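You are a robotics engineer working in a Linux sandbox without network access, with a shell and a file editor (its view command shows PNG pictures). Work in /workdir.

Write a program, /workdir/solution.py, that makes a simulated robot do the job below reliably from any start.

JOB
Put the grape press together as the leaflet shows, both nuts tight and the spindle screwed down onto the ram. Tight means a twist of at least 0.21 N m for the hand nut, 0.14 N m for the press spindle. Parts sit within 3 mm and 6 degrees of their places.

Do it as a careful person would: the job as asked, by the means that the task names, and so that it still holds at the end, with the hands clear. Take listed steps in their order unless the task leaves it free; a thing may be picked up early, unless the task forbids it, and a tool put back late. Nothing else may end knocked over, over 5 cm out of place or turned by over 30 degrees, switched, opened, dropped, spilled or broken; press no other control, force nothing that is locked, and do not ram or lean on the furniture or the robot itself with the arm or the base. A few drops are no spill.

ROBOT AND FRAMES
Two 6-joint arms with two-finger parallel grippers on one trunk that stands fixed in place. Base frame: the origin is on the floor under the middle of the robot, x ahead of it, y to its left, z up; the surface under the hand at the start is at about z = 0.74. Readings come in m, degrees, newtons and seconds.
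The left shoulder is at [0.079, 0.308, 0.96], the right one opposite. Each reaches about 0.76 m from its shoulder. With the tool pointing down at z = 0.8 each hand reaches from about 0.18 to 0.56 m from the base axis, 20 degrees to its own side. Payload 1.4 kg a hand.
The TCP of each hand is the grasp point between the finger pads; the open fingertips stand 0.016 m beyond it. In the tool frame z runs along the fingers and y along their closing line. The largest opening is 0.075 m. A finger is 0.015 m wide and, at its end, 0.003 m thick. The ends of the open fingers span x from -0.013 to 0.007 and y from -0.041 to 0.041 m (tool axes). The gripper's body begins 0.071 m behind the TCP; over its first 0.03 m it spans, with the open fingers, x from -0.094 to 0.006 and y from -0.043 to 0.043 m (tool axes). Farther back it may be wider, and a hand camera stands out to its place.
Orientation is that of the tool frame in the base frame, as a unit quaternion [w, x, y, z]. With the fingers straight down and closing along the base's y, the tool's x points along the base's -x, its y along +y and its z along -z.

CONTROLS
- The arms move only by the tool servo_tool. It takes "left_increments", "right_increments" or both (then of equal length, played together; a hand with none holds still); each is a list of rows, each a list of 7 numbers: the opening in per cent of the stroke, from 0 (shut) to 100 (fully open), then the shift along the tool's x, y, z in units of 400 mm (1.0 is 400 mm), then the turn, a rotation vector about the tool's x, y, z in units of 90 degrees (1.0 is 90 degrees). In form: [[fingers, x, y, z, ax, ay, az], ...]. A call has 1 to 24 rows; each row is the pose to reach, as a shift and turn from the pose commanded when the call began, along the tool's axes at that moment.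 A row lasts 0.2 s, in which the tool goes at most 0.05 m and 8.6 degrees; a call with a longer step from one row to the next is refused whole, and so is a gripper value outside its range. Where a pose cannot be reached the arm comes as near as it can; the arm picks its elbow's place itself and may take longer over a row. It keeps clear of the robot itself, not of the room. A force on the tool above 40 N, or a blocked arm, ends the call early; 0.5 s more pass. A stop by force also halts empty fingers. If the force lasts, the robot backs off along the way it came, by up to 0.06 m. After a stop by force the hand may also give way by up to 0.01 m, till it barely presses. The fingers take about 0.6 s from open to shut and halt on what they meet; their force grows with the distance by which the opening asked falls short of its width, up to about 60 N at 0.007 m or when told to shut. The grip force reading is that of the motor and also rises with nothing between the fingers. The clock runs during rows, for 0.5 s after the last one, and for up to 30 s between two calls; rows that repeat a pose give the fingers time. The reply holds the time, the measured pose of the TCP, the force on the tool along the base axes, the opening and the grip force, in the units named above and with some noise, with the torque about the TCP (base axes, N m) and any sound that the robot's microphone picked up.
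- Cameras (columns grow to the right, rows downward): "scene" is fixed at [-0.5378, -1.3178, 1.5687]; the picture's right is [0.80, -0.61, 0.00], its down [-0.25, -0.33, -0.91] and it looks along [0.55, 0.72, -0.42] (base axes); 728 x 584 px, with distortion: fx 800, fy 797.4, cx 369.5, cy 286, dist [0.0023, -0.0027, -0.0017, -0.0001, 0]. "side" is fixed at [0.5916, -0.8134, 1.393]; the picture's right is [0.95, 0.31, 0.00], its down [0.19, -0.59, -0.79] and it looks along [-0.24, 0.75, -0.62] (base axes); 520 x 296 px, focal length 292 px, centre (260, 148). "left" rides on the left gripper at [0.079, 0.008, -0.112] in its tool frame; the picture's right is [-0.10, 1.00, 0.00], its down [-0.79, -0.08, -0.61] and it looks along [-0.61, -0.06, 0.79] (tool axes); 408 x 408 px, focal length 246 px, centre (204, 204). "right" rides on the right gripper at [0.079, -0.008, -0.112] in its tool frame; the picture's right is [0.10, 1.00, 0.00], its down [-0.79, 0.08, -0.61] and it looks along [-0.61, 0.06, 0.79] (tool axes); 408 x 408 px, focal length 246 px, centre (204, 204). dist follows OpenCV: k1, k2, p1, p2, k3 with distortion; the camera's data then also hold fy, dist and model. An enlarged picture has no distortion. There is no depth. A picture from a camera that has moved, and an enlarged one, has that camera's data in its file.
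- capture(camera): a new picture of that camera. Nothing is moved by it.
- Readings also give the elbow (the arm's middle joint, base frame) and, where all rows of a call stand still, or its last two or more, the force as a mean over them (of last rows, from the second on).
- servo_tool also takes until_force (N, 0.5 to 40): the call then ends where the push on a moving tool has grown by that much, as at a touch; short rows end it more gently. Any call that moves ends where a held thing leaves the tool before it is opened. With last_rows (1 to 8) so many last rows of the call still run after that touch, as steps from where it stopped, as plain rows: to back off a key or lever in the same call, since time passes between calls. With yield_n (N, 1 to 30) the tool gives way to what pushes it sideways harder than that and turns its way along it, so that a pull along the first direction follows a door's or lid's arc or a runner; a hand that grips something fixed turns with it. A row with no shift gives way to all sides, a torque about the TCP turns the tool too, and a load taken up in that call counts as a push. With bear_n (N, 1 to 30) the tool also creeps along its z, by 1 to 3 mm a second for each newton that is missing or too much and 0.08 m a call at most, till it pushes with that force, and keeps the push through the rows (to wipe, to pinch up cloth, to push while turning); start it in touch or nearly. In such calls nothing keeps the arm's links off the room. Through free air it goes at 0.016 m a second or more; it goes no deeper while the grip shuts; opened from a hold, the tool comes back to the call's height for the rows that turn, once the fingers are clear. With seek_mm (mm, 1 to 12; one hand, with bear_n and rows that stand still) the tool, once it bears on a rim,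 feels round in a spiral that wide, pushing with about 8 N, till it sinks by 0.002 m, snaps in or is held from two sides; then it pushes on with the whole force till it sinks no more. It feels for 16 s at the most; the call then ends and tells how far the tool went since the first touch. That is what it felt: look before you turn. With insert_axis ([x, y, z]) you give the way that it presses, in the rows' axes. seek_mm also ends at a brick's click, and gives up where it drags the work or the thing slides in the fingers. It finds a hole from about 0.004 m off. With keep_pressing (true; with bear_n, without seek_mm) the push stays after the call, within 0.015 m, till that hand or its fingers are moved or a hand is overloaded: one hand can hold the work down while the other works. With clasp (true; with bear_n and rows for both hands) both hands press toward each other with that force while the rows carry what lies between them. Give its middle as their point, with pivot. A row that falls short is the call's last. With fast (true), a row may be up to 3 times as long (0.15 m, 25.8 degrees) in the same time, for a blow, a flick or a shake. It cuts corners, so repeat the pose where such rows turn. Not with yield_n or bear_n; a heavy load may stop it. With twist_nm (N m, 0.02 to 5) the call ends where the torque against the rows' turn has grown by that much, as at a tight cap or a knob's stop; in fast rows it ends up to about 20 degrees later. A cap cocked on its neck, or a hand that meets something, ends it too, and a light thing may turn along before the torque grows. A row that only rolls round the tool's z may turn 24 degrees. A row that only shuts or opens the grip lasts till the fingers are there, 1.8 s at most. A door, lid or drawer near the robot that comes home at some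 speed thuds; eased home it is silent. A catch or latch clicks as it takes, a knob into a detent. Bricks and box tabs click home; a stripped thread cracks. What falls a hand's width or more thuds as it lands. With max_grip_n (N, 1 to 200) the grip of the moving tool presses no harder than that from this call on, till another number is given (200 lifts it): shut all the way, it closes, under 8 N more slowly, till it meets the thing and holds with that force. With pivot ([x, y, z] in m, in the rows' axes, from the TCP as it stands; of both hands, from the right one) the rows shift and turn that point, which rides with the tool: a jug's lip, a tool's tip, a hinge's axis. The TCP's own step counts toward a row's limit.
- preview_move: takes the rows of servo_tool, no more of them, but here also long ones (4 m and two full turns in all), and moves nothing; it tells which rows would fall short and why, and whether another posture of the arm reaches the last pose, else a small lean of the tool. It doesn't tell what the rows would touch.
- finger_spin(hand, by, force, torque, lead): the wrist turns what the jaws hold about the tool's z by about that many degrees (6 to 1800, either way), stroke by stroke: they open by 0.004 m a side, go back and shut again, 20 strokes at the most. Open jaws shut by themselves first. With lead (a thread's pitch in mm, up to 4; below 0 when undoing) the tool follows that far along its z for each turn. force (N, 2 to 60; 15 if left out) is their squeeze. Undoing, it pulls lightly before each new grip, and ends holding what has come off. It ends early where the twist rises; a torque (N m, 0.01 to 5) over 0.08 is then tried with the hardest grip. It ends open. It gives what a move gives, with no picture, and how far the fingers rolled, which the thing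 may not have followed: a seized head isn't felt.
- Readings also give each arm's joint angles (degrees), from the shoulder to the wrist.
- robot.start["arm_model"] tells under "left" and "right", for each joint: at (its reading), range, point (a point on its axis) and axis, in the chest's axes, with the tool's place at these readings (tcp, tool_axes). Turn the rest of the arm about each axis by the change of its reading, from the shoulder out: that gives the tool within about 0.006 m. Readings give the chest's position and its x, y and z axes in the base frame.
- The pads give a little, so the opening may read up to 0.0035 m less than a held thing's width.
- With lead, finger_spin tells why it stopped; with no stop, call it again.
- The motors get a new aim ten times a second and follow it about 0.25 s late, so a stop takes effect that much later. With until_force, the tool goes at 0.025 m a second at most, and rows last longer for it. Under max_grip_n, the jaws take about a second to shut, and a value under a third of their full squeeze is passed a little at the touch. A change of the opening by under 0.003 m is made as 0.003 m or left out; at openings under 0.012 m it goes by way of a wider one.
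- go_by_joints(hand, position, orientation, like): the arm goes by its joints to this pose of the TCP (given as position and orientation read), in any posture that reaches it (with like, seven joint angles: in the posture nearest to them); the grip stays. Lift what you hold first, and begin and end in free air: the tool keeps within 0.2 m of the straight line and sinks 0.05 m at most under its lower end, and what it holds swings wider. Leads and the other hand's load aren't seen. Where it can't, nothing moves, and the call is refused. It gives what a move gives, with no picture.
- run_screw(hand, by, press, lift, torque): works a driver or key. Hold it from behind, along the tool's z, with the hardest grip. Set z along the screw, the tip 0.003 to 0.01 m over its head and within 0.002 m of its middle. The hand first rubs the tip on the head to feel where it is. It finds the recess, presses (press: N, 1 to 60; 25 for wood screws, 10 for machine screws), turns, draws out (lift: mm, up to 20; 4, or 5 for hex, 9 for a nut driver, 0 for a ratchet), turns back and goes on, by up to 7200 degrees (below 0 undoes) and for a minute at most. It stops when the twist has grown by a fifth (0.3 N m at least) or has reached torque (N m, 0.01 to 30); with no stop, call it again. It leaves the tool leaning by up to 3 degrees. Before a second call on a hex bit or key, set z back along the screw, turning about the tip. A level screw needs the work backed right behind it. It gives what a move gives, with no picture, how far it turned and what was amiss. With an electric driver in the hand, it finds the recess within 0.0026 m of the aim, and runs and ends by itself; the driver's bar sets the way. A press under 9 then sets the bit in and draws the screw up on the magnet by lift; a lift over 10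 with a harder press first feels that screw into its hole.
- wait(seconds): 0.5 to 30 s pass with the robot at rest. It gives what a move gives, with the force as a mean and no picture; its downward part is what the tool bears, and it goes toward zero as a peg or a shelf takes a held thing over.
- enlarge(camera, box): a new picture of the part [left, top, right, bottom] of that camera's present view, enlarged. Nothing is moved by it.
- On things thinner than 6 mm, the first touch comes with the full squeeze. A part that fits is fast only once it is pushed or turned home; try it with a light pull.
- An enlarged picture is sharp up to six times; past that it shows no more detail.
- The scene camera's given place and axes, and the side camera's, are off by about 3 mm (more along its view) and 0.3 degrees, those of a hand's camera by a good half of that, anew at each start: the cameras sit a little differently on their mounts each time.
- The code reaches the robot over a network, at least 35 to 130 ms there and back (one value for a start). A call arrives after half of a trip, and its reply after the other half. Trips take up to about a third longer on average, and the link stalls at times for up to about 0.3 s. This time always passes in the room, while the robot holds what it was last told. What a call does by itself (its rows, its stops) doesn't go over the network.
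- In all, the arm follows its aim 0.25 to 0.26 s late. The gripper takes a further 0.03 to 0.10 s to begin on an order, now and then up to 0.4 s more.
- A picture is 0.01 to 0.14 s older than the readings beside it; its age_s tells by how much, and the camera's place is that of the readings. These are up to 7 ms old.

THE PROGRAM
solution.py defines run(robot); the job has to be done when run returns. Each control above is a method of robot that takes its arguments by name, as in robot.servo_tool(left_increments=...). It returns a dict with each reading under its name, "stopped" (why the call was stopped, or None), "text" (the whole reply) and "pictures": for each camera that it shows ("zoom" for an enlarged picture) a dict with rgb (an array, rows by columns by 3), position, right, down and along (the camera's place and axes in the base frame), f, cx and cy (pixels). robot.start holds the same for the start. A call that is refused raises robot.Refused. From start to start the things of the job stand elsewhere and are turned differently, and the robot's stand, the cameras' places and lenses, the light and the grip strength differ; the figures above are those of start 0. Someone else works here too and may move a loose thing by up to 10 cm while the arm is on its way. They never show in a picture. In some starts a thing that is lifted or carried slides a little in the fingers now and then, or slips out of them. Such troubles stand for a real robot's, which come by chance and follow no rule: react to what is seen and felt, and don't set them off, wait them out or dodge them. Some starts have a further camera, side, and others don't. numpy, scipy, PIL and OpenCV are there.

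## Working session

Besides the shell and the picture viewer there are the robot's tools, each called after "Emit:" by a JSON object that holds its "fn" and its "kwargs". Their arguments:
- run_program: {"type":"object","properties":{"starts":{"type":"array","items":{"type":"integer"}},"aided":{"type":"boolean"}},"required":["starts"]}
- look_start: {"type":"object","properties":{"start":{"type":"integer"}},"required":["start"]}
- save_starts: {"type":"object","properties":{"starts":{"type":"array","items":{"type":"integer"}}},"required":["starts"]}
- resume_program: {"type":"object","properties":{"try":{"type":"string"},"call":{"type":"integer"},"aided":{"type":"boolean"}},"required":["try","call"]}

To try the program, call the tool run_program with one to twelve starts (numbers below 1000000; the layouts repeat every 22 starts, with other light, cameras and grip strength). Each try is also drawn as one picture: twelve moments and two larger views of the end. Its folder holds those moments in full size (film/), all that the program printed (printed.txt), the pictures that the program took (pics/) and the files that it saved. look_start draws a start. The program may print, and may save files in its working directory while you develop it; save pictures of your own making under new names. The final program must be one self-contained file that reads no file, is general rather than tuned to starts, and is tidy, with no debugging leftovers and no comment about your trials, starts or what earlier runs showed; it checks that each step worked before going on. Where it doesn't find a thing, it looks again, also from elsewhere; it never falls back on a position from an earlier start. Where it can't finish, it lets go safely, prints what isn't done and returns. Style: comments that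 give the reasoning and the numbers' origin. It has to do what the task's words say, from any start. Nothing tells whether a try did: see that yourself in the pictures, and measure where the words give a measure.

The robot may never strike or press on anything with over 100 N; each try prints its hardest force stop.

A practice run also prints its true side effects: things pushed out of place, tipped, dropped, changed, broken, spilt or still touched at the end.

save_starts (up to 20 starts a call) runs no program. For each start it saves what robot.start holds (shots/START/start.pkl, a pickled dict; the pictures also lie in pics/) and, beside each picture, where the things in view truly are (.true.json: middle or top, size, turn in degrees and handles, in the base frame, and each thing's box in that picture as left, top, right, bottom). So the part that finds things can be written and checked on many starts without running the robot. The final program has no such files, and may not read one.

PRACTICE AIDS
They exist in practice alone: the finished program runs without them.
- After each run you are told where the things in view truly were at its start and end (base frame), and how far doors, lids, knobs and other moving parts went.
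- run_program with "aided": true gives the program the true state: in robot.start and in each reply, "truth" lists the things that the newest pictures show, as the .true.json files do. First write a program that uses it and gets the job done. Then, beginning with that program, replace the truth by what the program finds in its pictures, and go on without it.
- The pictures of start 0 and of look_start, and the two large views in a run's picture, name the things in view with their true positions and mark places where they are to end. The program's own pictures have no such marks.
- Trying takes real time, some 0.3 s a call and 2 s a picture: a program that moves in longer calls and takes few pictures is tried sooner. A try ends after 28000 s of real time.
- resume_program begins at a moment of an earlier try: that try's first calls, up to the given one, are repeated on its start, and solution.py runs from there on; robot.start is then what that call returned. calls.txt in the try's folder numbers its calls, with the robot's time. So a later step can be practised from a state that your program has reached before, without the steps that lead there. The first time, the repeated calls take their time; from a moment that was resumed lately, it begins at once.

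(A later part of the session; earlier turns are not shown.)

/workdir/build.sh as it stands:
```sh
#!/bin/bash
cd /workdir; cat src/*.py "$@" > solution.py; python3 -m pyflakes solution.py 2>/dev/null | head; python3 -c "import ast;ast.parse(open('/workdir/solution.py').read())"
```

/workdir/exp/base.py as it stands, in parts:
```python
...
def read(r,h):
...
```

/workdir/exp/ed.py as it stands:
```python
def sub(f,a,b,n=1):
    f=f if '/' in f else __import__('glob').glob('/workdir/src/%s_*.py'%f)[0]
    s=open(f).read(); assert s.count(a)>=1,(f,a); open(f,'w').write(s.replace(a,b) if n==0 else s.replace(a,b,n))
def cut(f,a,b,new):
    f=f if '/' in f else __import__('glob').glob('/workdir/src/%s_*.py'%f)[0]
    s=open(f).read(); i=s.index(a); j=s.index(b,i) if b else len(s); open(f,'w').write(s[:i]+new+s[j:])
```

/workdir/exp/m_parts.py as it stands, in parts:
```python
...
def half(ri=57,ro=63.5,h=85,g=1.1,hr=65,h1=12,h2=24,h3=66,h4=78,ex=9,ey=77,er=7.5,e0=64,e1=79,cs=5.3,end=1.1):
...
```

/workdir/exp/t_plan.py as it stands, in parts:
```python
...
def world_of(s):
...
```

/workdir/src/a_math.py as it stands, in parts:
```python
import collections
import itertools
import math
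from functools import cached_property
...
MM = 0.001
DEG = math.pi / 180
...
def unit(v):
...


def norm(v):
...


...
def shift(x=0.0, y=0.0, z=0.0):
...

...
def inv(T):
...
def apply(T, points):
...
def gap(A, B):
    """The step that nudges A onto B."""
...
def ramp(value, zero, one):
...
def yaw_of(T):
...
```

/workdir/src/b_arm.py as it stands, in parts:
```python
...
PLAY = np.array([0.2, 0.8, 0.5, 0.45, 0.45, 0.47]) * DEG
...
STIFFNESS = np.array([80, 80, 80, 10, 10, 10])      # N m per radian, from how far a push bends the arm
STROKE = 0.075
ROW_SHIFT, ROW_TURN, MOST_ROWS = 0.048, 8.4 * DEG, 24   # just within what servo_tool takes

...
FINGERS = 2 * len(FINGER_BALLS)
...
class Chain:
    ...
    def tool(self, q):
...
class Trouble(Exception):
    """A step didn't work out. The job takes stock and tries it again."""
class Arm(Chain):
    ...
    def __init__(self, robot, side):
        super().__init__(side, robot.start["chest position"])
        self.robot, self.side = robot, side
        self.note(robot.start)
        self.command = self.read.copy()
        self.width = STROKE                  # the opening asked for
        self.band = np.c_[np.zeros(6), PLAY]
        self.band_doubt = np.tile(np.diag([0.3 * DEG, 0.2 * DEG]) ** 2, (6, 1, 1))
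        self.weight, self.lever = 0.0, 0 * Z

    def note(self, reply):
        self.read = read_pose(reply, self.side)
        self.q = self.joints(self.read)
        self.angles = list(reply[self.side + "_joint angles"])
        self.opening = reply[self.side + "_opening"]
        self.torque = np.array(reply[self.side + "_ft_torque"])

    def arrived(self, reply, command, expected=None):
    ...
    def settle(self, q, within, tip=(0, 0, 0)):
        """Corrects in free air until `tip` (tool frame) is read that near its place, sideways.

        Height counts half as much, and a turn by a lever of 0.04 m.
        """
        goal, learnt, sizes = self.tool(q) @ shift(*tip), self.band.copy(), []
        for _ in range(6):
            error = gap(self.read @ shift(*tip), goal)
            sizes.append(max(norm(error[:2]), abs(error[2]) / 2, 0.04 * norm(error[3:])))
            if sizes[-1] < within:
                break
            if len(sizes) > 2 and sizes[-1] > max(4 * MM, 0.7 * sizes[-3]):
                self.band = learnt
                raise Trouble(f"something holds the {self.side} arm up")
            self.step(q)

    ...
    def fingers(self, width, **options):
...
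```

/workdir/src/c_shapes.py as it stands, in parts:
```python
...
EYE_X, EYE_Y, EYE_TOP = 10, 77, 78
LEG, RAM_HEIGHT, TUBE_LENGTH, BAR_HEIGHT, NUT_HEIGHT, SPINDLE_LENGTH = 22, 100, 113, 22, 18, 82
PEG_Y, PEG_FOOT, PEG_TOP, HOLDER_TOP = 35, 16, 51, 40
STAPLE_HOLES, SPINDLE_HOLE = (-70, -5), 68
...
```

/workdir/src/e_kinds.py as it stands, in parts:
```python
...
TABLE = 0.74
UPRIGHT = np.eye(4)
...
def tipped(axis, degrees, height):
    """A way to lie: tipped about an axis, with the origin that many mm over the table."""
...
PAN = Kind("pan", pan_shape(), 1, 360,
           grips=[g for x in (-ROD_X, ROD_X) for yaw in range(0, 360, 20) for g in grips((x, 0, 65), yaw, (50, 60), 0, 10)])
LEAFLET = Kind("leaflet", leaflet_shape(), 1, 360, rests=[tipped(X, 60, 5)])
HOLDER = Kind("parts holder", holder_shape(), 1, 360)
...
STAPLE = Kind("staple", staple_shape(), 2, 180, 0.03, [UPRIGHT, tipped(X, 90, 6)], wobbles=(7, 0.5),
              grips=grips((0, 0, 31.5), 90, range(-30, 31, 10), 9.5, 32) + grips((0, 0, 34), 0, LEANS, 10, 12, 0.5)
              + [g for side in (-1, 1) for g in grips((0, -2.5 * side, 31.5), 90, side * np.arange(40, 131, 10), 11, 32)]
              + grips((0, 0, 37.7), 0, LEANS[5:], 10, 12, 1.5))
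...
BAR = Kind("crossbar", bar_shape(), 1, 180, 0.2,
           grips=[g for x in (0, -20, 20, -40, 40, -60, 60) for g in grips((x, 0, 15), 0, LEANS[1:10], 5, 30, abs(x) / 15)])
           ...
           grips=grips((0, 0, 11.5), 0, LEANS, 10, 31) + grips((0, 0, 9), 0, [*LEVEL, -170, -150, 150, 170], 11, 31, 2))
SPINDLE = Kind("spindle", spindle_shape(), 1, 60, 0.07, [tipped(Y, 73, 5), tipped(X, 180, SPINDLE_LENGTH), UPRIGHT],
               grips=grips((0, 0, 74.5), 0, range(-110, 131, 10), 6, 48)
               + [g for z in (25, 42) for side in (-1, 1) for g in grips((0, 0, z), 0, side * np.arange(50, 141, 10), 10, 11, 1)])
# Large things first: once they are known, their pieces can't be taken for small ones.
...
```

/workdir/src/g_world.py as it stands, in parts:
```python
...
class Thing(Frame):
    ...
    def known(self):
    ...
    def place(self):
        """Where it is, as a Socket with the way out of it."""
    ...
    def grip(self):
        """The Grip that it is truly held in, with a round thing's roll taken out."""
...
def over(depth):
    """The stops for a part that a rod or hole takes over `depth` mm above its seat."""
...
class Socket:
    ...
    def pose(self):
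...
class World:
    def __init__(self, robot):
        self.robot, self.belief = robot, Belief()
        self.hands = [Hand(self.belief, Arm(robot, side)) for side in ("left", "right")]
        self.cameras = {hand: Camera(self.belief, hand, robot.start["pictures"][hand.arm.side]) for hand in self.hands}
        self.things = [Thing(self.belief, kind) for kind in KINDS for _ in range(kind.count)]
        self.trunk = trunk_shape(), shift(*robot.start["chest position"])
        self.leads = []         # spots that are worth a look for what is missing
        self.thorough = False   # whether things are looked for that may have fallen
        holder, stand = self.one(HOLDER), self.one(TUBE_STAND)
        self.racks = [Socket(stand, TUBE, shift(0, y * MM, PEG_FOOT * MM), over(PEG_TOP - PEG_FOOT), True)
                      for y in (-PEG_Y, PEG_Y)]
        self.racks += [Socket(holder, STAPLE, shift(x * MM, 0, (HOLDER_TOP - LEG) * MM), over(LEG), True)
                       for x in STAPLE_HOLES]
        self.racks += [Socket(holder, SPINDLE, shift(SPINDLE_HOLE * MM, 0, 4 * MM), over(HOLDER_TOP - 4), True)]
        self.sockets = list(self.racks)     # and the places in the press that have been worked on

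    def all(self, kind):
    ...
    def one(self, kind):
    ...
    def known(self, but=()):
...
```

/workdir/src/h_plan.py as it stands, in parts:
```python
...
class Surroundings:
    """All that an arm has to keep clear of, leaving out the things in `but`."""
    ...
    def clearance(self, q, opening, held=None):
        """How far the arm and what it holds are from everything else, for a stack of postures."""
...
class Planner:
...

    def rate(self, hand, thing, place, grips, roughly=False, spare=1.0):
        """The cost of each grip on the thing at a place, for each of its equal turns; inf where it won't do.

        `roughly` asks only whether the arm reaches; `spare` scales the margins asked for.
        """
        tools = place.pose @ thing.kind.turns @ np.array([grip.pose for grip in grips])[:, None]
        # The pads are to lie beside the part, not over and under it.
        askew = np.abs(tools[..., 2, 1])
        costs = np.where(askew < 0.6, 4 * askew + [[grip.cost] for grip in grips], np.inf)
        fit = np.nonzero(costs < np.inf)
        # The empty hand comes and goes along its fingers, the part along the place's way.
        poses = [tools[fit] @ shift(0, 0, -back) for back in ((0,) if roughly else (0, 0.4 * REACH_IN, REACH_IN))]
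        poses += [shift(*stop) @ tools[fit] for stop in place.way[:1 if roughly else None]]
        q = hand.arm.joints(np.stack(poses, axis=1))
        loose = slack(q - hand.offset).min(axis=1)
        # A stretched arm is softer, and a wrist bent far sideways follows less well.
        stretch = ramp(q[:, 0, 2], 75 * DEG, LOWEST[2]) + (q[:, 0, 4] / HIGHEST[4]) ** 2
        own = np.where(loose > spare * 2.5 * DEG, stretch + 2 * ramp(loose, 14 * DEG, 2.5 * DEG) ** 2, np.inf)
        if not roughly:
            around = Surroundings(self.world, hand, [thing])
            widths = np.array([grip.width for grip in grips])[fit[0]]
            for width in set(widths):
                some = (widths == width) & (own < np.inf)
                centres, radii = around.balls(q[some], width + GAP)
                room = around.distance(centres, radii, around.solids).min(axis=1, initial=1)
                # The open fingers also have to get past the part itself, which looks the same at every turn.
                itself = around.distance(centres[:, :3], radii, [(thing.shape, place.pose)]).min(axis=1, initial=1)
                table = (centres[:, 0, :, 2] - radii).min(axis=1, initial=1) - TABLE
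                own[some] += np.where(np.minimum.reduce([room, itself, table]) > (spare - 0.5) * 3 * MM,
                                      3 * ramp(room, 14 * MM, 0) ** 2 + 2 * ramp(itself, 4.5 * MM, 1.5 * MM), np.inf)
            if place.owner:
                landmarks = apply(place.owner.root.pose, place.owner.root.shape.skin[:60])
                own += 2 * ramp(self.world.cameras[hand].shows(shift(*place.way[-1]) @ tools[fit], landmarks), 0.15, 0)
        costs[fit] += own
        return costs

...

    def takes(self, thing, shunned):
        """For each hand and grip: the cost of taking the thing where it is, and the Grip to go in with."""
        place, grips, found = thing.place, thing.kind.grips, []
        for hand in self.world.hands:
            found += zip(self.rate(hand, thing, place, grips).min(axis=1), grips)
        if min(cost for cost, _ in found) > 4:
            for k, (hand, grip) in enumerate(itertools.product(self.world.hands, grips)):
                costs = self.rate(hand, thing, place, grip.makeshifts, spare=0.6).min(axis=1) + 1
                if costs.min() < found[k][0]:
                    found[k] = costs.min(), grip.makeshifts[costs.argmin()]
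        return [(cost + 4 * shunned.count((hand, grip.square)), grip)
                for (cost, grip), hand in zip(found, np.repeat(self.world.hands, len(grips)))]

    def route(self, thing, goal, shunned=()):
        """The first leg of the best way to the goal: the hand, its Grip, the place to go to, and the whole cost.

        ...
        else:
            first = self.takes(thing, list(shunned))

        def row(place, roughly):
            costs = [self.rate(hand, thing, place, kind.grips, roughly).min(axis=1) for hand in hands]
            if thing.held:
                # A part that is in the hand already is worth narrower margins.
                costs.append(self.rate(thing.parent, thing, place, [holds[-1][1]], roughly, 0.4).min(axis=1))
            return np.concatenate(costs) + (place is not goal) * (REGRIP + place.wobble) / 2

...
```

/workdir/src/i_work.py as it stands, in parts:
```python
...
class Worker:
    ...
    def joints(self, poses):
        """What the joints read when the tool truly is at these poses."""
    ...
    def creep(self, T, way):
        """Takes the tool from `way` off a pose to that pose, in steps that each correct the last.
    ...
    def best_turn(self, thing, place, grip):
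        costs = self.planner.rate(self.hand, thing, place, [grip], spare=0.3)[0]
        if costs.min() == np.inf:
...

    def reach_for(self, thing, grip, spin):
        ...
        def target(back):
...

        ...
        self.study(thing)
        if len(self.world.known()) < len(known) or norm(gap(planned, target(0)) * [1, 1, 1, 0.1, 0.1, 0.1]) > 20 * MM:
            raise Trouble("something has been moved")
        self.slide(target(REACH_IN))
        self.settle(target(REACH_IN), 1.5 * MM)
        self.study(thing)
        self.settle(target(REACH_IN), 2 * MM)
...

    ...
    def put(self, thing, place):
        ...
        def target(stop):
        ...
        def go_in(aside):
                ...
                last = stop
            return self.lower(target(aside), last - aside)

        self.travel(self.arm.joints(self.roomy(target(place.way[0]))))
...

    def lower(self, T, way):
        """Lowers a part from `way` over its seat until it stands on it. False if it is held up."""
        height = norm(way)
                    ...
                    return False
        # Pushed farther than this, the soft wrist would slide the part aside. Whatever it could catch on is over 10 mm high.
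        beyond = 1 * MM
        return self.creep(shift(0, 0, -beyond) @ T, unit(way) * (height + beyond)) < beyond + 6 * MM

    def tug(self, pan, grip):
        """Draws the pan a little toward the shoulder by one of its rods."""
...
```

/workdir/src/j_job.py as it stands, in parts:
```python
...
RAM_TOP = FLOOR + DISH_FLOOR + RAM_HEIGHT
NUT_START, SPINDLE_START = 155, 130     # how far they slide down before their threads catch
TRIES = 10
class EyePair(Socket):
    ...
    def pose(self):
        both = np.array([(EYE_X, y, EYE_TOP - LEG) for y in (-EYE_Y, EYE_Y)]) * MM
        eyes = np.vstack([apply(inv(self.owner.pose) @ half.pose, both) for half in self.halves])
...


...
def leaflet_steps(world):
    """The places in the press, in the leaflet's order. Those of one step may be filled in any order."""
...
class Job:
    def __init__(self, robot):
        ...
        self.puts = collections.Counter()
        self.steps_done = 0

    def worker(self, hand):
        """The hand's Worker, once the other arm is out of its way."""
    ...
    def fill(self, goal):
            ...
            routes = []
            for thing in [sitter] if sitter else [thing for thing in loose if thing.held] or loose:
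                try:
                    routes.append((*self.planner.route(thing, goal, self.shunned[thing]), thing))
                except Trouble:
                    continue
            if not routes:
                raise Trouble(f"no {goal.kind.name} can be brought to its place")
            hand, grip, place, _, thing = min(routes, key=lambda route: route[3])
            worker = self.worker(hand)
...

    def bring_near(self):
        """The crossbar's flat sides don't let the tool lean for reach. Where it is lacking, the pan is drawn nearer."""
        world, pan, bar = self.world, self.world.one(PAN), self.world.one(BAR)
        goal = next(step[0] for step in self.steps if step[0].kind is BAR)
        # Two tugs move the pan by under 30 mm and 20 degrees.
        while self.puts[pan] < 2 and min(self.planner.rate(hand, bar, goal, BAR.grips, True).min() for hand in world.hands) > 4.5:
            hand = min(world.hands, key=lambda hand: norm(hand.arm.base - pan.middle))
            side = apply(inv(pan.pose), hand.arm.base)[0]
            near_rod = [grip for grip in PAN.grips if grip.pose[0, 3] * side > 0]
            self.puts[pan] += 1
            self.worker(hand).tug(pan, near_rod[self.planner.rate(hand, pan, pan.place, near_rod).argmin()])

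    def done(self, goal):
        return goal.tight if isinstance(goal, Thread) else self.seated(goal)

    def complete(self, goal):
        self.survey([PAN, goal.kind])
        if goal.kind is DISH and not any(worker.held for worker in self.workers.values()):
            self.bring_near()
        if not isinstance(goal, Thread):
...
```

```bash
cd /workdir && cp -r src old/src024 && cat > /tmp/e2.py <<'E'
exec(open('/workdir/exp/ed.py').read())
sub('j','NUT_START, SPINDLE_START = 155, 130 ','NUT_START, SPINDLE_START = 155, 139 ')
sub('g','shift(SPINDLE_HOLE * MM, 0, 4 * MM), over(HOLDER_TOP - 4), True)','shift(SPINDLE_HOLE * MM, 0, 0), over(HOLDER_TOP), True)')
sub('e','''tipped(X, 180, SPINDLE_LENGTH), UPRIGHT],
               grips''','''tipped(X, 180, SPINDLE_LENGTH), UPRIGHT],
               wobbles=(0, 3, 12), grips''')
sub('e','''               + [g for z in (25, 42)''','''               + [g for z in (25, 42)''')
# settle
sub('b','''        self.opening = reply[self.side + "_opening"]
''','''        self.opening = reply[self.side + "_opening"]
        self.force = norm(reply[self.side + "_ft_force"])
''')
sub('b','''        self.band = np.c_[np.zeros(6), PLAY]
        self.band_doubt = np.tile(np.diag([0.3 * DEG, 0.2 * DEG]) ** 2, (6, 1, 1))
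        self.weight, self.lever = 0.0, 0 * Z
''','''        self.weight, self.lever = 0.0, 0 * Z
        self.forget()

    def forget(self):
        self.band = np.c_[np.zeros(6), PLAY]
        self.band_doubt = np.tile(np.diag([0.3 * DEG, 0.2 * DEG]) ** 2, (6, 1, 1))
''')
sub('b','''        goal, learnt, sizes = self.tool(q) @ shift(*tip), self.band.copy(), []''','''        goal, sizes = self.tool(q) @ shift(*tip), []''')
sub('b','''            if sizes[-1] < within:
                break
            if len(sizes) > 2 and sizes[-1] > max(4 * MM, 0.7 * sizes[-3]):
                self.band = learnt
                raise Trouble(f"something holds the {self.side} arm up")
''','''            if self.force > FRICTION_FORCE or (len(sizes) > 2 and sizes[-1] > max(4 * MM, within, 0.7 * sizes[-3])):
                self.forget()
                raise Trouble(f"something holds the {self.side} arm up")
            if sizes[-1] < within:
                break
''')
sub('b','''STROKE = 0.075
''','''FRICTION_FORCE = 20                                 # N; a reading above this is no longer the joints' friction
STROKE = 0.075
''')
# lower
sub('i','''        # Pushed farther than this, the soft wrist would slide the part aside. Whatever it could catch on is over 10 mm high.
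        beyond = 1 * MM
        return self.creep(shift(0, 0, -beyond) @ T, unit(way) * (height + beyond)) < beyond + 6 * MM
''','''        # Pushed farther than this, the soft wrist would slide the part aside.
        beyond = 1 * MM
        return self.creep(shift(0, 0, -beyond) @ T, unit(way) * (height + beyond)) < beyond + short
''')
sub('i','''    def lower(self, T, way):
        """Lowers a part from `way` over its seat until it stands on it. False if it is held up."""''','''    def lower(self, T, way, short):
        """Lowers a part from `way` over its seat until it stands on it. False if it is held up over `short` above."""''')
sub('i','''            return self.lower(target(aside), last - aside)
''','''            # Whatever a part could catch on is over 10 mm high, but for the spindle's hole, which is 8 mm deep.
            return self.lower(target(aside), last - aside, (4 if thing.kind is SPINDLE else 6) * MM)
''')
sub('i','''        if len(self.world.known()) < len(known) or norm(gap(planned, target(0)) * [1, 1, 1, 0.1, 0.1, 0.1]) > 20 * MM:
            raise Trouble("something has been moved")
''','''        if len(self.world.known()) < len(known) or norm(gap(planned, target(0)) * [1, 1, 1, 0.1, 0.1, 0.1]) > 20 * MM:
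            raise Trouble("something has been moved")
        if Surroundings(self.world, self.hand, [thing]).clearance(self.arm.joints(target(0)[None]), self.arm.width) < -2 * MM:
            raise Trouble(f"no room for the hand at the {thing.kind.name}")
''')
# rate
sub('h','''    def rate(self, hand, thing, place, grips, roughly=False, spare=1.0):''','''    def rate(self, hand, thing, place, grips, roughly=False, spare=1.0, planned=()):''')
sub('h','''        `roughly` asks only whether the arm reaches; `spare` scales the margins asked for.
''','''        `roughly` asks only whether the arm reaches; `spare` scales the margins asked for; `planned` are
        places to count as filled.
''')
sub('h','''            around = Surroundings(self.world, hand, [thing])
''','''            around = Surroundings(self.world, hand, [thing])
            around.solids += [(other.kind.shape, other.pose) for other in planned]
''')
sub('h','''                table = (centres[:, 0, :, 2] - radii).min(axis=1, initial=1) - TABLE
''','''                # A lean that is a little off takes the camera and the body much farther off than the fingers.
                table = (centres[:, 0, :, 2] - radii - 6 * MM * (np.arange(len(radii)) >= FINGERS)).min(axis=1, initial=1) - TABLE
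''')
sub('h','''        costs[fit] += own
''','''        if place.guided and thing.kind is SPINDLE:
            # From above, its knob hides its tip.
            eyes = (inv(place.pose) @ tools[fit] @ self.world.cameras[hand].local)[:, :3, 3]
            own += 5 * ramp(unit(eyes)[:, 2], math.cos(29 * DEG), math.cos(17 * DEG))
        costs[fit] += own
''')
sub('h','''    def takes(self, thing, shunned):''','''    def takes(self, thing, shunned, spare):''')
sub('h','''self.rate(hand, thing, place, grips).min(axis=1), grips)''','''self.rate(hand, thing, place, grips, spare=spare).min(axis=1), grips)''')
sub('h','''grip.makeshifts, spare=0.6)''','''grip.makeshifts, spare=0.6 * spare)''')
sub('h','''    def route(self, thing, goal, shunned=()):''','''    def route(self, thing, goal, shunned=(), spare=1.0):''')
sub('h','''self.takes(thing, list(shunned))''','''self.takes(thing, list(shunned), spare)''')
sub('h','''kind.grips, roughly).min(axis=1) for hand''','''kind.grips, roughly, spare).min(axis=1) for hand''')
sub('h','''[holds[-1][1]], roughly, 0.4)''','''[holds[-1][1]], roughly, 0.4 * spare)''')
sub('i','''[grip], spare=0.3)[0]''','''[grip], spare=0.15)[0]''')
sub('j','''            for thing in [sitter] if sitter else [thing for thing in loose if thing.held] or loose:
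                try:
                    routes.append((*self.planner.route(thing, goal, self.shunned[thing]), thing))
                except Trouble:
                    continue
            if not routes:
                raise Trouble(f"no {goal.kind.name} can be brought to its place")
''','''            for spare in (1, 0.5):
                for thing in [sitter] if sitter else [thing for thing in loose if thing.held] or loose:
                    with contextlib.suppress(Trouble):
                        routes.append((*self.planner.route(thing, goal, self.shunned[thing], spare), thing))
                if routes:
                    break
            else:
                raise Trouble(f"no {goal.kind.name} can be brought to its place")
''')
sub('a','import collections\n','import collections\nimport contextlib\n')
sub('j','''        both = np.array([(EYE_X''','''        if any(half.parent is not self.owner for half in self.halves):
            return super().pose
        both = np.array([(EYE_X''')
E
python3 /tmp/e2.py; head -22 src/a_math.py; cat > /tmp/i5.py <<'E'
exec(open('/workdir/exp/t_plan.py').read().split("if __name__")[0])
for s in map(int,sys.argv[1:]):
    w=world_of(s); pl=Planner(w); pan=w.one(PAN); steps=leaflet_steps(w); o='%d (%.2f %.2f %d) '%(s,*pan.pose[:2,3],yaw_of(pan.pose)/DEG)
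    for t in w.things:
        if t is not pan and t.kind not in (LEAFLET,HOLDER): t.found=False
    before=[]
    for st in steps[:7]:
        for g in st:
            o+='%s %.1f '%(g.kind.name.split()[-1][:3],min(pl.rate(h,w.one(g.kind),getattr(g,'start',g),g.kind.grips,planned=before).min() for h in w.hands))
        before+=st
    print(o,flush=True)
E
export OMP_NUM_THREADS=1 OPENBLAS_NUM_THREADS=1; python3 /tmp/i5.py 0 1 2 3 4 5 6 7 8 9 > /tmp/o1 & python3 /tmp/i5.py 10 11 12 13 14 15 16 17 18 19 > /tmp/o2; wait; cat /tmp/o1 /tmp/o2
```

```text
import collections
import contextlib
import itertools
import math
from functools import cached_property
from typing import NamedTuple

import cv2
import numpy as np
from numpy.lib.stride_tricks import sliding_window_view
from scipy.sparse.csgraph import shortest_path
from scipy.spatial import KDTree

# ---------------------------------------------------------------------------
# Poses: 4 x 4 matrices, metres and radians unless a name says otherwise
# ---------------------------------------------------------------------------
MM = 0.001
DEG = math.pi / 180
X, Y, Z = np.eye(3)


def unit(v):
0 (0.48 0.04 -95) dis 2.4 hal 1.3 hal 1.1 sta 1.3 sta 1.6 ram 0.2 tub 0.5 tub 0.5 cro 0.6 nut 0.2 nut 0.4 
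1 (0.43 0.20 -80) dis 2.2 hal 0.9 hal 0.9 sta 1.2 sta 1.4 ram 0.1 tub 0.5 tub 0.5 cro 0.1 nut 0.0 nut 0.2 
2 (0.55 0.16 174) dis 2.3 hal 0.9 hal 1.4 sta 4.2 sta 2.4 ram 0.3 tub 2.5 tub 0.5 cro 0.3 nut 1.9 nut 0.1 
3 (0.52 0.13 -90) dis 2.8 hal 1.3 hal 1.1 sta 1.3 sta 1.8 ram 0.2 tub 0.5 tub 0.6 cro 0.7 nut 0.2 nut 0.5 
4 (0.37 0.02 -108) dis 2.2 hal 0.9 hal 0.9 sta 1.2 sta 1.6 ram 0.1 tub 0.5 tub 0.5 cro 0.2 nut 0.0 nut 0.0 
5 (0.58 0.15 -91) dis 3.1 hal 1.4 hal 1.5 sta 1.6 sta 2.2 ram 0.4 tub 0.6 tub 1.6 cro inf nut 0.5 nut 0.7 
6 (0.49 0.24 -86) dis 2.5 hal 1.1 hal 0.9 sta 1.2 sta 1.6 ram 0.1 tub 0.5 tub 0.5 cro 0.5 nut 0.2 nut 0.3 
7 (0.34 0.08 9) dis 2.2 hal 1.0 hal 0.9 sta 1.2 sta 1.2 ram 0.0 tub 0.5 tub 0.5 cro 0.0 nut 0.0 nut 0.2 
8 (0.48 0.18 -90) dis 2.4 hal 1.3 hal 0.9 sta 1.2 sta 1.7 ram 0.1 tub 0.5 tub 0.5 cro 0.3 nut 0.1 nut 0.3 
9 (0.49 0.27 0) dis 2.2 hal 1.3 hal 0.9 sta 1.2 sta 1.2 ram 0.1 tub 0.5 tub 2.4 cro 0.1 nut 0.0 nut 0.5 
10 (0.39 0.09 165) dis 2.2 hal 0.9 hal 1.3 sta 1.2 sta 1.2 ram 0.0 tub 2.0 tub 0.5 cro 0.1 nut 0.4 nut 0.0 
11 (0.40 0.11 -79) dis 2.2 hal 1.3 hal 0.9 sta 1.2 sta 1.4 ram 0.1 tub 0.5 tub 0.5 cro 0.1 nut 0.0 nut 0.2 
12 (0.41 0.15 8) dis 2.2 hal 1.3 hal 0.9 sta 1.3 sta 1.2 ram 0.0 tub 0.5 tub 0.5 cro 0.1 nut 0.0 nut 0.3 
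13 (0.44 0.01 -172) dis 2.2 hal 0.9 hal 1.3 sta 1.3 sta 1.5 ram 0.2 tub 2.1 tub 0.5 cro 0.3 nut 0.8 nut 0.1 
14 (0.43 -0.09 -1) dis 2.2 hal 1.3 hal 0.9 sta 1.2 sta 1.6 ram 0.1 tub 0.5 tub 2.1 cro 0.1 nut 0.0 nut 0.3 
15 (0.27 0.34 -140) dis 2.2 hal 0.9 hal 0.9 sta 1.2 sta 1.2 ram 0.0 tub 0.6 tub 2.2 cro 0.0 nut 0.0 nut 0.0 
16 (0.48 0.07 -11) dis 2.2 hal 1.3 hal 0.9 sta 1.7 sta 1.2 ram 0.2 tub 0.5 tub 2.7 cro 0.2 nut 0.0 nut 0.9 
17 (0.38 0.15 -86) dis 2.2 hal 0.9 hal 0.9 sta 1.2 sta 1.3 ram 0.0 tub 0.5 tub 0.5 cro 0.0 nut 0.0 nut 0.1 
18 (0.42 0.05 -160) dis 2.2 hal 0.9 hal 1.3 sta 1.2 sta 1.3 ram 0.1 tub 0.6 tub 0.5 cro 0.2 nut 0.4 nut 0.1 
19 (0.49 -0.02 -92) dis 2.2 hal 1.2 hal 1.3 sta 1.4 sta 1.8 ram 0.3 tub 0.5 tub 0.5 cro 0.7 nut 0.4 nut 0.3 
```

```bash
cd /workdir && cat > /tmp/e3.py <<'E'
exec(open('/workdir/exp/ed.py').read())
cut('j','    def bring_near(self):','    def done(self, goal):','''    def bring_near(self):
        """Flat-sided parts don't let the tool lean for reach. Where it would be lacking, the pan is drawn nearer."""
        world, pan = self.world, self.world.one(PAN)
        places = [goal for step in self.steps[:-2] for goal in step]
        # A tug takes the rod 25 mm along, so the pan ends within 45 mm and 20 degrees of where it stood.
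        while len(self.pan_spots) < 2 and all(norm(pan.pose[:3, 3] - spot) < 18 * MM for spot in self.pan_spots):
            # Within easy reach, no place costs over 3.
            hard = [goal.pose[:3, 3] for k, goal in enumerate(places) if goal.kind in (STAPLE, BAR) and all(
                self.planner.rate(hand, world.one(goal.kind), goal, goal.kind.grips, planned=places[:k]).min() > 3.5
                for hand in world.hands)]
            hand = hard and min(world.hands, key=lambda hand: norm(hand.arm.base - hard[0]))
            if not hard or norm((hand.arm.base - hard[0])[:2]) < 0.4:
                return
            side = apply(inv(pan.pose), hand.arm.base)[0]
            near_rod = [grip for grip in PAN.grips if grip.pose[0, 3] * side > 0]
            self.pan_spots.append(pan.pose[:3, 3])
            self.worker(hand).tug(pan, near_rod[self.planner.rate(hand, pan, pan.place, near_rod).argmin()])

''')
sub('j','''        self.steps_done = 0
''','''        self.pan_spots = []
        self.steps_done = 0
''')
E
python3 /tmp/e3.py; cat exp/ed.py; sed -n '/def bring_near/,/def complete/p' src/j_job.py | tail -8; ./build.sh exp/dbg.py;  export OMP_NUM_THREADS=1 OPENBLAS_NUM_THREADS=1; python3 exp/t_plan.py 0 1 2 3 4 5 6 7 8 9 > /tmp/o1 & python3 exp/t_plan.py 10 11 12 13 14 15 16 17 18 19 > /tmp/o2; wait; cat /tmp/o1 /tmp/o2
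```

```text
def sub(f,a,b,n=1):
    f=f if '/' in f else __import__('glob').glob('/workdir/src/%s_*.py'%f)[0]
    s=open(f).read(); assert s.count(a)>=1,(f,a); open(f,'w').write(s.replace(a,b) if n==0 else s.replace(a,b,n))
def cut(f,a,b,new):
    f=f if '/' in f else __import__('glob').glob('/workdir/src/%s_*.py'%f)[0]
    s=open(f).read(); i=s.index(a); j=s.index(b,i) if b else len(s); open(f,'w').write(s[:i]+new+s[j:])
            near_rod = [grip for grip in PAN.grips if grip.pose[0, 3] * side > 0]
            self.pan_spots.append(pan.pose[:3, 3])
            self.worker(hand).tug(pan, near_rod[self.planner.rate(hand, pan, pan.place, near_rod).argmin()])

    def done(self, goal):
        return goal.tight if isinstance(goal, Thread) else self.seated(goal)

    def complete(self, goal):
0 11s DIS:l0/3.0 HAL:l30/2.6 HAL:l30/2.5 STA:r40/2.8 STA:r20/2.6 RAM:r30/0.7 TUB:l30/0.8 TUB:l40/2.8 CRO:l30/0.9 NUT:l50/1.2 [l20,150] NUT:r20/0.6 [r30,135] SPI:r70/3.1 [l40,120] 
1 9s DIS:l0/2.8 HAL:l20/2.1 HAL:l20/1.8 STA:l10/1.5 STA:r40/2.7 RAM:l0/0.1 TUB:l30/0.8 TUB:l30/0.8 CRO:r0/3.1>l20 NUT:r40/1.3 [l10,180] NUT:l50/1.4 [l0,180] SPI:r50/2.6 [l20,150] 
2 28s DIS:l0/2.8 HAL:l40/4.3 HAL:l30/5.1>l20 STA:r60/24.5r>r40>l20 STA:r48m/11.9 RAM:l30/0.6 TUB:l50/3.0 TUB:l30/0.8 CRO:l30/0.7 NUT:l50/2.4 [l50,90] NUT:r50/2.3 [l10,180] SPI:r60/3.2 [l40,120] 
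3 19s DIS:l0/3.5 HAL:l30/6.1>l30 HAL:l40/8.5>l20 STA:l30/3.2 STA:r40/2.6 RAM:l40/0.8 TUB:l30/0.8 TUB:l40/2.8 CRO:l30/1.3 NUT:l20/0.4 [l20,135] NUT:r40/0.9 [l40,120] SPI:r120/9.7_>l50 [l40,120] 
4 10s DIS:l0/2.8 HAL:l20/2.1 HAL:l30/5.6>l20 STA:l20/2.0 STA:l20/2.6 RAM:r10/0.2 TUB:l30/0.8 TUB:l30/0.8 CRO:r10/0.3 NUT:l50/1.2 [l10,180] NUT:r30/0.8 [r0,180] SPI:r50/4.9 [l30,135] 
5 27s DIS:l0/3.8 HAL:l40/8.5>l30 HAL:l51m/12.2 STA:l50/4.8 STA:r50/11.2r>l60 RAM:l40/0.9 TUB:l40/1.0 TUB:l50/3.2 CRO:FAIL NUT:l50/1.9 [l50,135] NUT:r50/1.3 [r70,105] SPI:r-20/5.4_>l40 [l50,120] 
6 22s DIS:l0/3.1 HAL:l30/5.2>l20 HAL:l30/3.0 STA:r0/11.5>l20 STA:r20/11.1>l0 RAM:l10/0.2 TUB:l30/0.8 TUB:l30/0.8 CRO:l20/0.7 NUT:l20/0.6 [l30,135] NUT:l40/0.9 [l10,180] SPI:r70/3.2 [l30,135] 
7 12s DIS:l0/2.8 HAL:l20/1.9 HAL:l20/1.7 STA:r0/1.2 STA:r20/7.8 RAM:r20/0.4 TUB:l30/0.8 TUB:l30/0.8 CRO:r20/0.6 NUT:r30/1.0 [l10,180] NUT:r0/0.1 [l0,180] SPI:r90/4.4 [l20,165] 
8 13s DIS:l0/3.0 HAL:l20/2.2 HAL:l10/2.3 STA:l40/3.7 STA:r50/3.7 RAM:l10/0.2 TUB:l30/0.8 TUB:l30/0.8 CRO:l20/0.7 NUT:l0/0.3 [l10,180] NUT:r40/0.9 [l30,150] SPI:r60/2.6 [l30,120] 
9 24s DIS:l0/2.8 HAL:l30/2.5 HAL:l20/1.9 STA:l10/1.6 STA:r30/11.8r>l40 RAM:l30/0.6 TUB:l40/2.8 TUB:l30/0.8 CRO:l10/0.2 NUT:l30/0.8 [l40,120] NUT:l50/1.0 [l0,180] SPI:l95m/9.6 [l30,135] 
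10 26s DIS:l0/2.8 HAL:l30/2.5 HAL:l30/5.5>l20 STA:r30/2.8 STA:r30/3.7 RAM:r20/0.6 TUB:l30/2.3 TUB:l30/0.8 CRO:l25m/4.5 NUT:r40/0.9 [l30,120] NUT:r-10/2.3 [l0,180] SPI:r80/5.5 [l20,150] 
11 13s DIS:l0/2.8 HAL:l20/2.5 HAL:l20/1.9 STA:r40/2.7 STA:r20/3.3 RAM:r30/0.6 TUB:l30/1.2 TUB:l30/0.8 CRO:l20/1.2 NUT:r20/0.6 [l20,135] NUT:l50/1.2 [l0,180] SPI:r40/1.0 [l20,150] 
12 20s DIS:l0/2.8 HAL:l30/2.4 HAL:l20/2.2 STA:l40/2.2 STA:l30/2.2 RAM:r40/0.8 TUB:l30/0.8 TUB:l30/0.8 CRO:l16m/8.2 NUT:l30/0.7 [l20,120] NUT:l-30/3.1 [l0,180] SPI:r40/3.8 [l20,135] 
13 11s DIS:l0/2.8 HAL:l30/2.5 HAL:l20/2.2 STA:r10/1.6 STA:r40/2.3 RAM:r20/0.5 TUB:l40/2.5 TUB:l30/0.8 CRO:r20/0.7 NUT:l30/1.1 [l50,120] NUT:r10/0.2 [r10,180] SPI:r-30/7.7_>l30 [l50,135] 
14 15s DIS:l0/2.9 HAL:l30/6.6>r30 HAL:l40/7.5>r20 STA:r10/1.7 STA:r0/1.2 RAM:r10/0.2 TUB:l50/3.2 TUB:l30/0.8 CRO:r10/0.2 NUT:r40/1.5 [r40,135] NUT:r50/1.1 [r0,180] SPI:l-20/7.5_>r30 [r20,120] 
15 8s DIS:l0/2.8 HAL:l10/1.8 HAL:l30/4.9>l10 STA:l0/1.2 STA:l20/2.1 RAM:l0/0.0 TUB:l30/1.0 TUB:l30/3.5 CRO:l0/0.0 NUT:l0/0.4 [l0,180] NUT:l30/0.9 [l0,180] SPI:l50/2.4 [l10,180] 
16 22s DIS:l0/2.8 HAL:l30/2.5 HAL:l20/1.8 STA:r40/3.4 STA:r10/6.4 RAM:l40/0.8 TUB:l50/3.5 TUB:l30/0.8 CRO:l20m/5.6 NUT:r50/3.0 [l50,105] NUT:r30/1.0 [l10,180] SPI:r40/1.0 [l40,120] 
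17 10s DIS:l0/2.8 HAL:l20/3.1 HAL:l20/1.8 STA:l0/1.4 STA:l40/2.5 RAM:l20/0.5 TUB:l20/0.8 TUB:l30/0.8 CRO:r40/2.5 NUT:r20/0.6 [l10,180] NUT:r50/3.2 [l0,180] SPI:r40/1.1 [l20,150] 
18 8s DIS:l0/2.8 HAL:l30/2.5 HAL:l10/2.3 STA:r-10/2.1 STA:r40/2.6 RAM:r20/0.5 TUB:l30/0.9 TUB:l30/0.8 CRO:r30/1.6 NUT:l50/1.5 [l40,135] NUT:r10/0.2 [l10,180] SPI:r40/1.0 [l30,135] 
19 28s DIS:l0/3.0 HAL:l30/2.7 HAL:l40/8.8>l30 STA:r40/2.5 STA:r20/2.6 RAM:r30/0.6 TUB:l30/0.8 TUB:l50/3.3 CRO:r30/1.1 NUT:r40/1.7 [l30,135] NUT:r20/0.6 [r20,135] SPI:r47m/10.5 [r50,120] 
```

Emit:
{"fn": "run_program", "kwargs": {"starts": [1,2,3,9], "aided": true}}

```text
start 1: the program ran to its end; ended at 652 s after 550 calls; force stops 0; side effects: bp crossbar is still touched; picture: runs/025_start1/film.png
truly, at the start (base frame, m): press pan middle [0.413, 0.193, 0.825], turned -80.0 degrees; strainer dish middle [0.3, 0.421, 0.748], turned -88.0 degrees; basket half middle [0.476, 0.407, 0.782], turned 89.0 degrees; basket half middle [0.525, 0.531, 0.782], turned -124.0 degrees; brass staple middle [0.418, -0.121, 0.759], turned 179.0 degrees; spacer tube middle [0.286, 0.615, 0.812], turned -112.0 degrees; brass staple middle [0.232, -0.048, 0.759], turned -56.0 degrees; spacer tube middle [0.351, 0.589, 0.812], turned -112.0 degrees; press ram middle [0.363, -0.043, 0.79], turned 86.0 degrees; crossbar middle [0.418, -0.293, 0.751], turned 107.0 degrees; hand nut middle [0.62, -0.066, 0.749], turned 60.0 degrees; hand nut middle [0.655, 0.079, 0.749], turned -88.0 degrees; press spindle middle [0.559, -0.228, 0.757], turned 77.0 degrees; spacer holder middle [0.319, 0.602, 0.765], turned -112.0 degrees; press parts holder middle [0.545, -0.07, 0.76], turned -90.0 degrees
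truly, at the end (base frame, m): press pan middle [0.413, 0.193, 0.825], turned -80.0 degrees; strainer dish middle [0.427, 0.195, 0.761], turned 23.0 degrees; basket half middle [0.422, 0.228, 0.795], turned 99.0 degrees; basket half middle [0.431, 0.164, 0.795], turned -80.0 degrees; brass staple middle [0.351, 0.183, 0.828], turned -87.0 degrees; spacer tube middle [0.41, 0.293, 0.809], turned -177.0 degrees; brass staple middle [0.5, 0.208, 0.828], turned -85.0 degrees; spacer tube middle [0.443, 0.097, 0.809], turned -148.0 degrees; press ram middle [0.426, 0.195, 0.806], turned 111.0 degrees; crossbar middle [0.416, -0.295, 0.772], turned 107.0 degrees; hand nut middle [0.62, -0.066, 0.749], turned 60.0 degrees; hand nut middle [0.655, 0.079, 0.749], turned -88.0 degrees; press spindle middle [0.527, -0.207, 0.757], turned 145.0 degrees; press parts holder middle [0.545, -0.07, 0.76], turned -90.0 degrees; spacer holder middle [0.319, 0.602, 0.765], turned -112.0 degrees
T187 the left arm was stopped: stopped in row 5 (left hand): the held thing left the tool; the commanded pose is now the measured one
T217 something holds the left arm up
T527 no crossbar can be brought to its place
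T530 no crossbar can be brought to its place
T532 no crossbar can be brought to its place
T534 no crossbar can be brought to its place
T536 no crossbar can be brought to its place
T538 no crossbar can be brought to its place
T540 no crossbar can be brought to its place
T542 no crossbar can be brought to its place
T544 no crossbar can be brought to its place
T546 no crossbar can be brought to its place
T546 there is no place to set the crossbar down
T548 there is no place to set the crossbar down
T550 there is no place to set the crossbar down
Not done: crossbar, nut, spindle, because no crossbar can be brought to its place.
calls 550 real 739 cpu 208 sim 652

start 2: the program ran to its end; ended at 1309 s after 1124 calls; force stops 0; side effects: none; picture: runs/025_start2/film.png
truly, at the start (base frame, m): press pan middle [0.551, 0.171, 0.825], turned 174.0 degrees; strainer dish middle [0.402, 0.399, 0.748], turned 86.0 degrees; basket half middle [0.608, 0.452, 0.782], turned -78.0 degrees; basket half middle [0.661, 0.584, 0.782], turned 94.0 degrees; brass staple middle [0.702, -0.055, 0.759], turned -62.0 degrees; spacer tube middle [0.372, 0.582, 0.812], turned -111.0 degrees; brass staple middle [0.596, -0.228, 0.746], turned 170.0 degrees; spacer tube middle [0.437, 0.557, 0.812], turned -111.0 degrees; press ram middle [0.444, -0.02, 0.79], turned -171.0 degrees; crossbar middle [0.327, 0.0, 0.751], turned -100.0 degrees; hand nut middle [0.673, -0.044, 0.749], turned 150.0 degrees; hand nut middle [0.371, -0.207, 0.749], turned 53.0 degrees; press spindle middle [0.451, -0.245, 0.757], turned -140.0 degrees; spacer holder middle [0.404, 0.569, 0.765], turned -111.0 degrees; press parts holder middle [0.576, -0.089, 0.76], turned -82.0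 degrees
truly, at the end (base frame, m): press pan middle [0.523, 0.178, 0.825], turned 173.0 degrees; strainer dish middle [0.522, 0.163, 0.761], turned 62.0 degrees; basket half middle [0.556, 0.159, 0.795], turned -8.0 degrees; basket half middle [0.491, 0.169, 0.795], turned 173.0 degrees; brass staple middle [0.535, 0.24, 0.828], turned -10.0 degrees; spacer tube middle [0.621, 0.153, 0.809], turned -178.0 degrees; brass staple middle [0.514, 0.089, 0.828], turned -11.0 degrees; spacer tube middle [0.422, 0.176, 0.809], turned -163.0 degrees; press ram middle [0.521, 0.165, 0.806], turned -146.0 degrees; crossbar middle [0.521, 0.165, 0.877], turned -7.0 degrees; hand nut middle [0.673, -0.044, 0.749], turned 150.0 degrees; hand nut middle [0.621, 0.153, 0.897], turned 75.0 degrees; press spindle middle [0.451, -0.245, 0.757], turned -140.0 degrees; spacer holder middle [0.404, 0.569, 0.765], turned -111.0 degrees
T100 the strainer dish isn't seen where it should be
T406 something holds the left arm up
T595 the fingers didn't shut on the staple as they should
T1044 the nut isn't seen where it should be
T1052 the nut isn't seen where it should be
T1060 the nut isn't seen where it should be
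T1073 the nut isn't seen where it should be
T1083 the nut isn't seen where it should be
T1091 the nut isn't seen where it should be
T1099 the nut isn't seen where it should be
T1107 the nut isn't seen where it should be
T1115 the nut isn't seen where it should be
T1123 the nut isn't seen where it should be
Not done: nut, spindle, because the nut isn't seen where it should be.
calls 1124 real 1328 cpu 231 sim 1309

start 3: the program ran to its end; ended at 1862 s after 1269 calls; force stops 0; side effects: none; picture: runs/025_start3/film.png
truly, at the start (base frame, m): press pan middle [0.501, 0.13, 0.825], turned -90.0 degrees; strainer dish middle [0.386, 0.334, 0.748], turned -80.0 degrees; basket half middle [0.631, 0.351, 0.782], turned 114.0 degrees; basket half middle [0.637, 0.526, 0.782], turned -143.0 degrees; brass staple middle [0.631, 0.231, 0.759], turned -98.0 degrees; spacer tube middle [0.343, 0.497, 0.812], turned -113.0 degrees; brass staple middle [0.584, -0.328, 0.759], turned 93.0 degrees; spacer tube middle [0.407, 0.47, 0.812], turned -113.0 degrees; press ram middle [0.49, -0.07, 0.79], turned -92.0 degrees; crossbar middle [0.333, 0.095, 0.751], turned 74.0 degrees; hand nut middle [0.364, -0.175, 0.749], turned 170.0 degrees; hand nut middle [0.312, -0.104, 0.749], turned -55.0 degrees; press spindle middle [0.552, -0.195, 0.781], turned 35.0 degrees; spacer holder middle [0.375, 0.483, 0.765], turned -113.0 degrees
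truly, at the end (base frame, m): press pan middle [0.501, 0.13, 0.825], turned -90.0 degrees; strainer dish middle [0.515, 0.13, 0.761], turned 49.0 degrees; basket half middle [0.516, 0.162, 0.795], turned 90.0 degrees; basket half middle [0.514, 0.099, 0.795], turned -90.0 degrees; brass staple middle [0.591, 0.13, 0.828], turned -96.0 degrees; spacer tube middle [0.515, 0.031, 0.809], turned -173.0 degrees; brass staple middle [0.438, 0.129, 0.828], turned 86.0 degrees; spacer tube middle [0.515, 0.23, 0.809], turned -166.0 degrees; press ram middle [0.515, 0.129, 0.806], turned -63.0 degrees; crossbar middle [0.515, 0.13, 0.877], turned -90.0 degrees; hand nut middle [0.515, 0.03, 0.897], turned 158.0 degrees; hand nut middle [0.515, 0.23, 0.897], turned -90.0 degrees; press spindle middle [0.515, 0.13, 0.897], turned 179.0 degrees; spacer holder middle [0.375, 0.483, 0.765], turned -113.0 degrees
T71 the left arm was stopped: stopped in row 6 (left hand): the held thing left the tool; the commanded pose is now the measured one
T184 the basket half isn't seen where it should be
T192 something has been moved
T559 the crossbar isn't seen where it should be
T567 the crossbar isn't seen where it should be
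T585 the left arm was stopped: stopped in row 5 (left hand): the held thing left the tool; the commanded pose is now the measured one
T697 something holds the left arm up
T1058 the left arm was stopped: stopped in row 8 (left hand): the held thing left the tool; the commanded pose is now the measured one
The press is put together, with the nuts and the spindle tight.
calls 1269 real 1950 cpu 335 sim 1862

start 9: the program ran to its end; ended at 1758 s after 1249 calls; force stops 0; side effects: none; picture: runs/025_start9/film.png
truly, at the start (base frame, m): press pan middle [0.489, 0.253, 0.825], turned 0.0 degrees; strainer dish middle [0.285, 0.413, 0.748], turned 74.0 degrees; basket half middle [0.487, 0.407, 0.782], turned 91.0 degrees; basket half middle [0.502, 0.596, 0.782], turned -12.0 degrees; brass staple middle [0.6, -0.143, 0.759], turned -27.0 degrees; spacer tube middle [0.306, 0.565, 0.812], turned -88.0 degrees; brass staple middle [0.46, 0.039, 0.759], turned 18.0 degrees; spacer tube middle [0.376, 0.568, 0.812], turned -88.0 degrees; press ram middle [0.41, -0.1, 0.79], turned 50.0 degrees; crossbar middle [0.314, 0.149, 0.751], turned -90.0 degrees; hand nut middle [0.286, -0.285, 0.749], turned 141.0 degrees; hand nut middle [0.532, 0.088, 0.749], turned -2.0 degrees; press spindle middle [0.618, 0.092, 0.757], turned 129.0 degrees; spacer holder middle [0.341, 0.566, 0.765], turned -88.0 degrees; press parts holder middle [0.545, -0.07, 0.76], turned -90.0 degrees
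truly, at the end (base frame, m): press pan middle [0.489, 0.253, 0.825], turned 0.0 degrees; strainer dish middle [0.49, 0.267, 0.761], turned 68.0 degrees; basket half middle [0.456, 0.266, 0.795], turned 178.0 degrees; basket half middle [0.521, 0.265, 0.795], turned -1.0 degrees; brass staple middle [0.486, 0.189, 0.828], turned -1.0 degrees; spacer tube middle [0.589, 0.266, 0.809], turned -101.0 degrees; brass staple middle [0.49, 0.342, 0.828], turned 177.0 degrees; spacer tube middle [0.39, 0.268, 0.809], turned -145.0 degrees; press ram middle [0.491, 0.266, 0.806], turned 39.0 degrees; crossbar middle [0.489, 0.267, 0.877], turned 0.0 degrees; hand nut middle [0.389, 0.268, 0.897], turned 174.0 degrees; hand nut middle [0.589, 0.266, 0.897], turned -14.0 degrees; press spindle middle [0.489, 0.267, 0.897], turned -16.0 degrees; spacer holder middle [0.341, 0.567, 0.765], turned -88.0 degrees
T269 something has been moved
T286 the right arm doesn't reach
T307 the staple isn't seen where it should be
T974 the left arm was stopped: stopped in row 21 (left hand): the held thing left the tool; the commanded pose is now the measured one
T989 the left arm was stopped: stopped in row 14 (left hand): the held thing left the tool; the commanded pose is now the measured one
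T1002 the left arm was stopped: stopped in row 15 (left hand): the held thing left the tool; the commanded pose is now the measured one
T1015 the left arm was stopped: stopped in row 14 (left hand): the held thing left the tool; the commanded pose is now the measured one
T1028 the left arm was stopped: stopped in row 16 (left hand): the held thing left the tool; the commanded pose is now the measured one
T1041 the left arm was stopped: stopped in row 14 (left hand): the held thing left the tool; the commanded pose is now the measured one
T1054 the left arm was stopped: stopped in row 14 (left hand): the held thing left the tool; the commanded pose is now the measured one
The press is put together, with the nuts and the spindle tight.
calls 1249 real 1761 cpu 237 sim 1758
```

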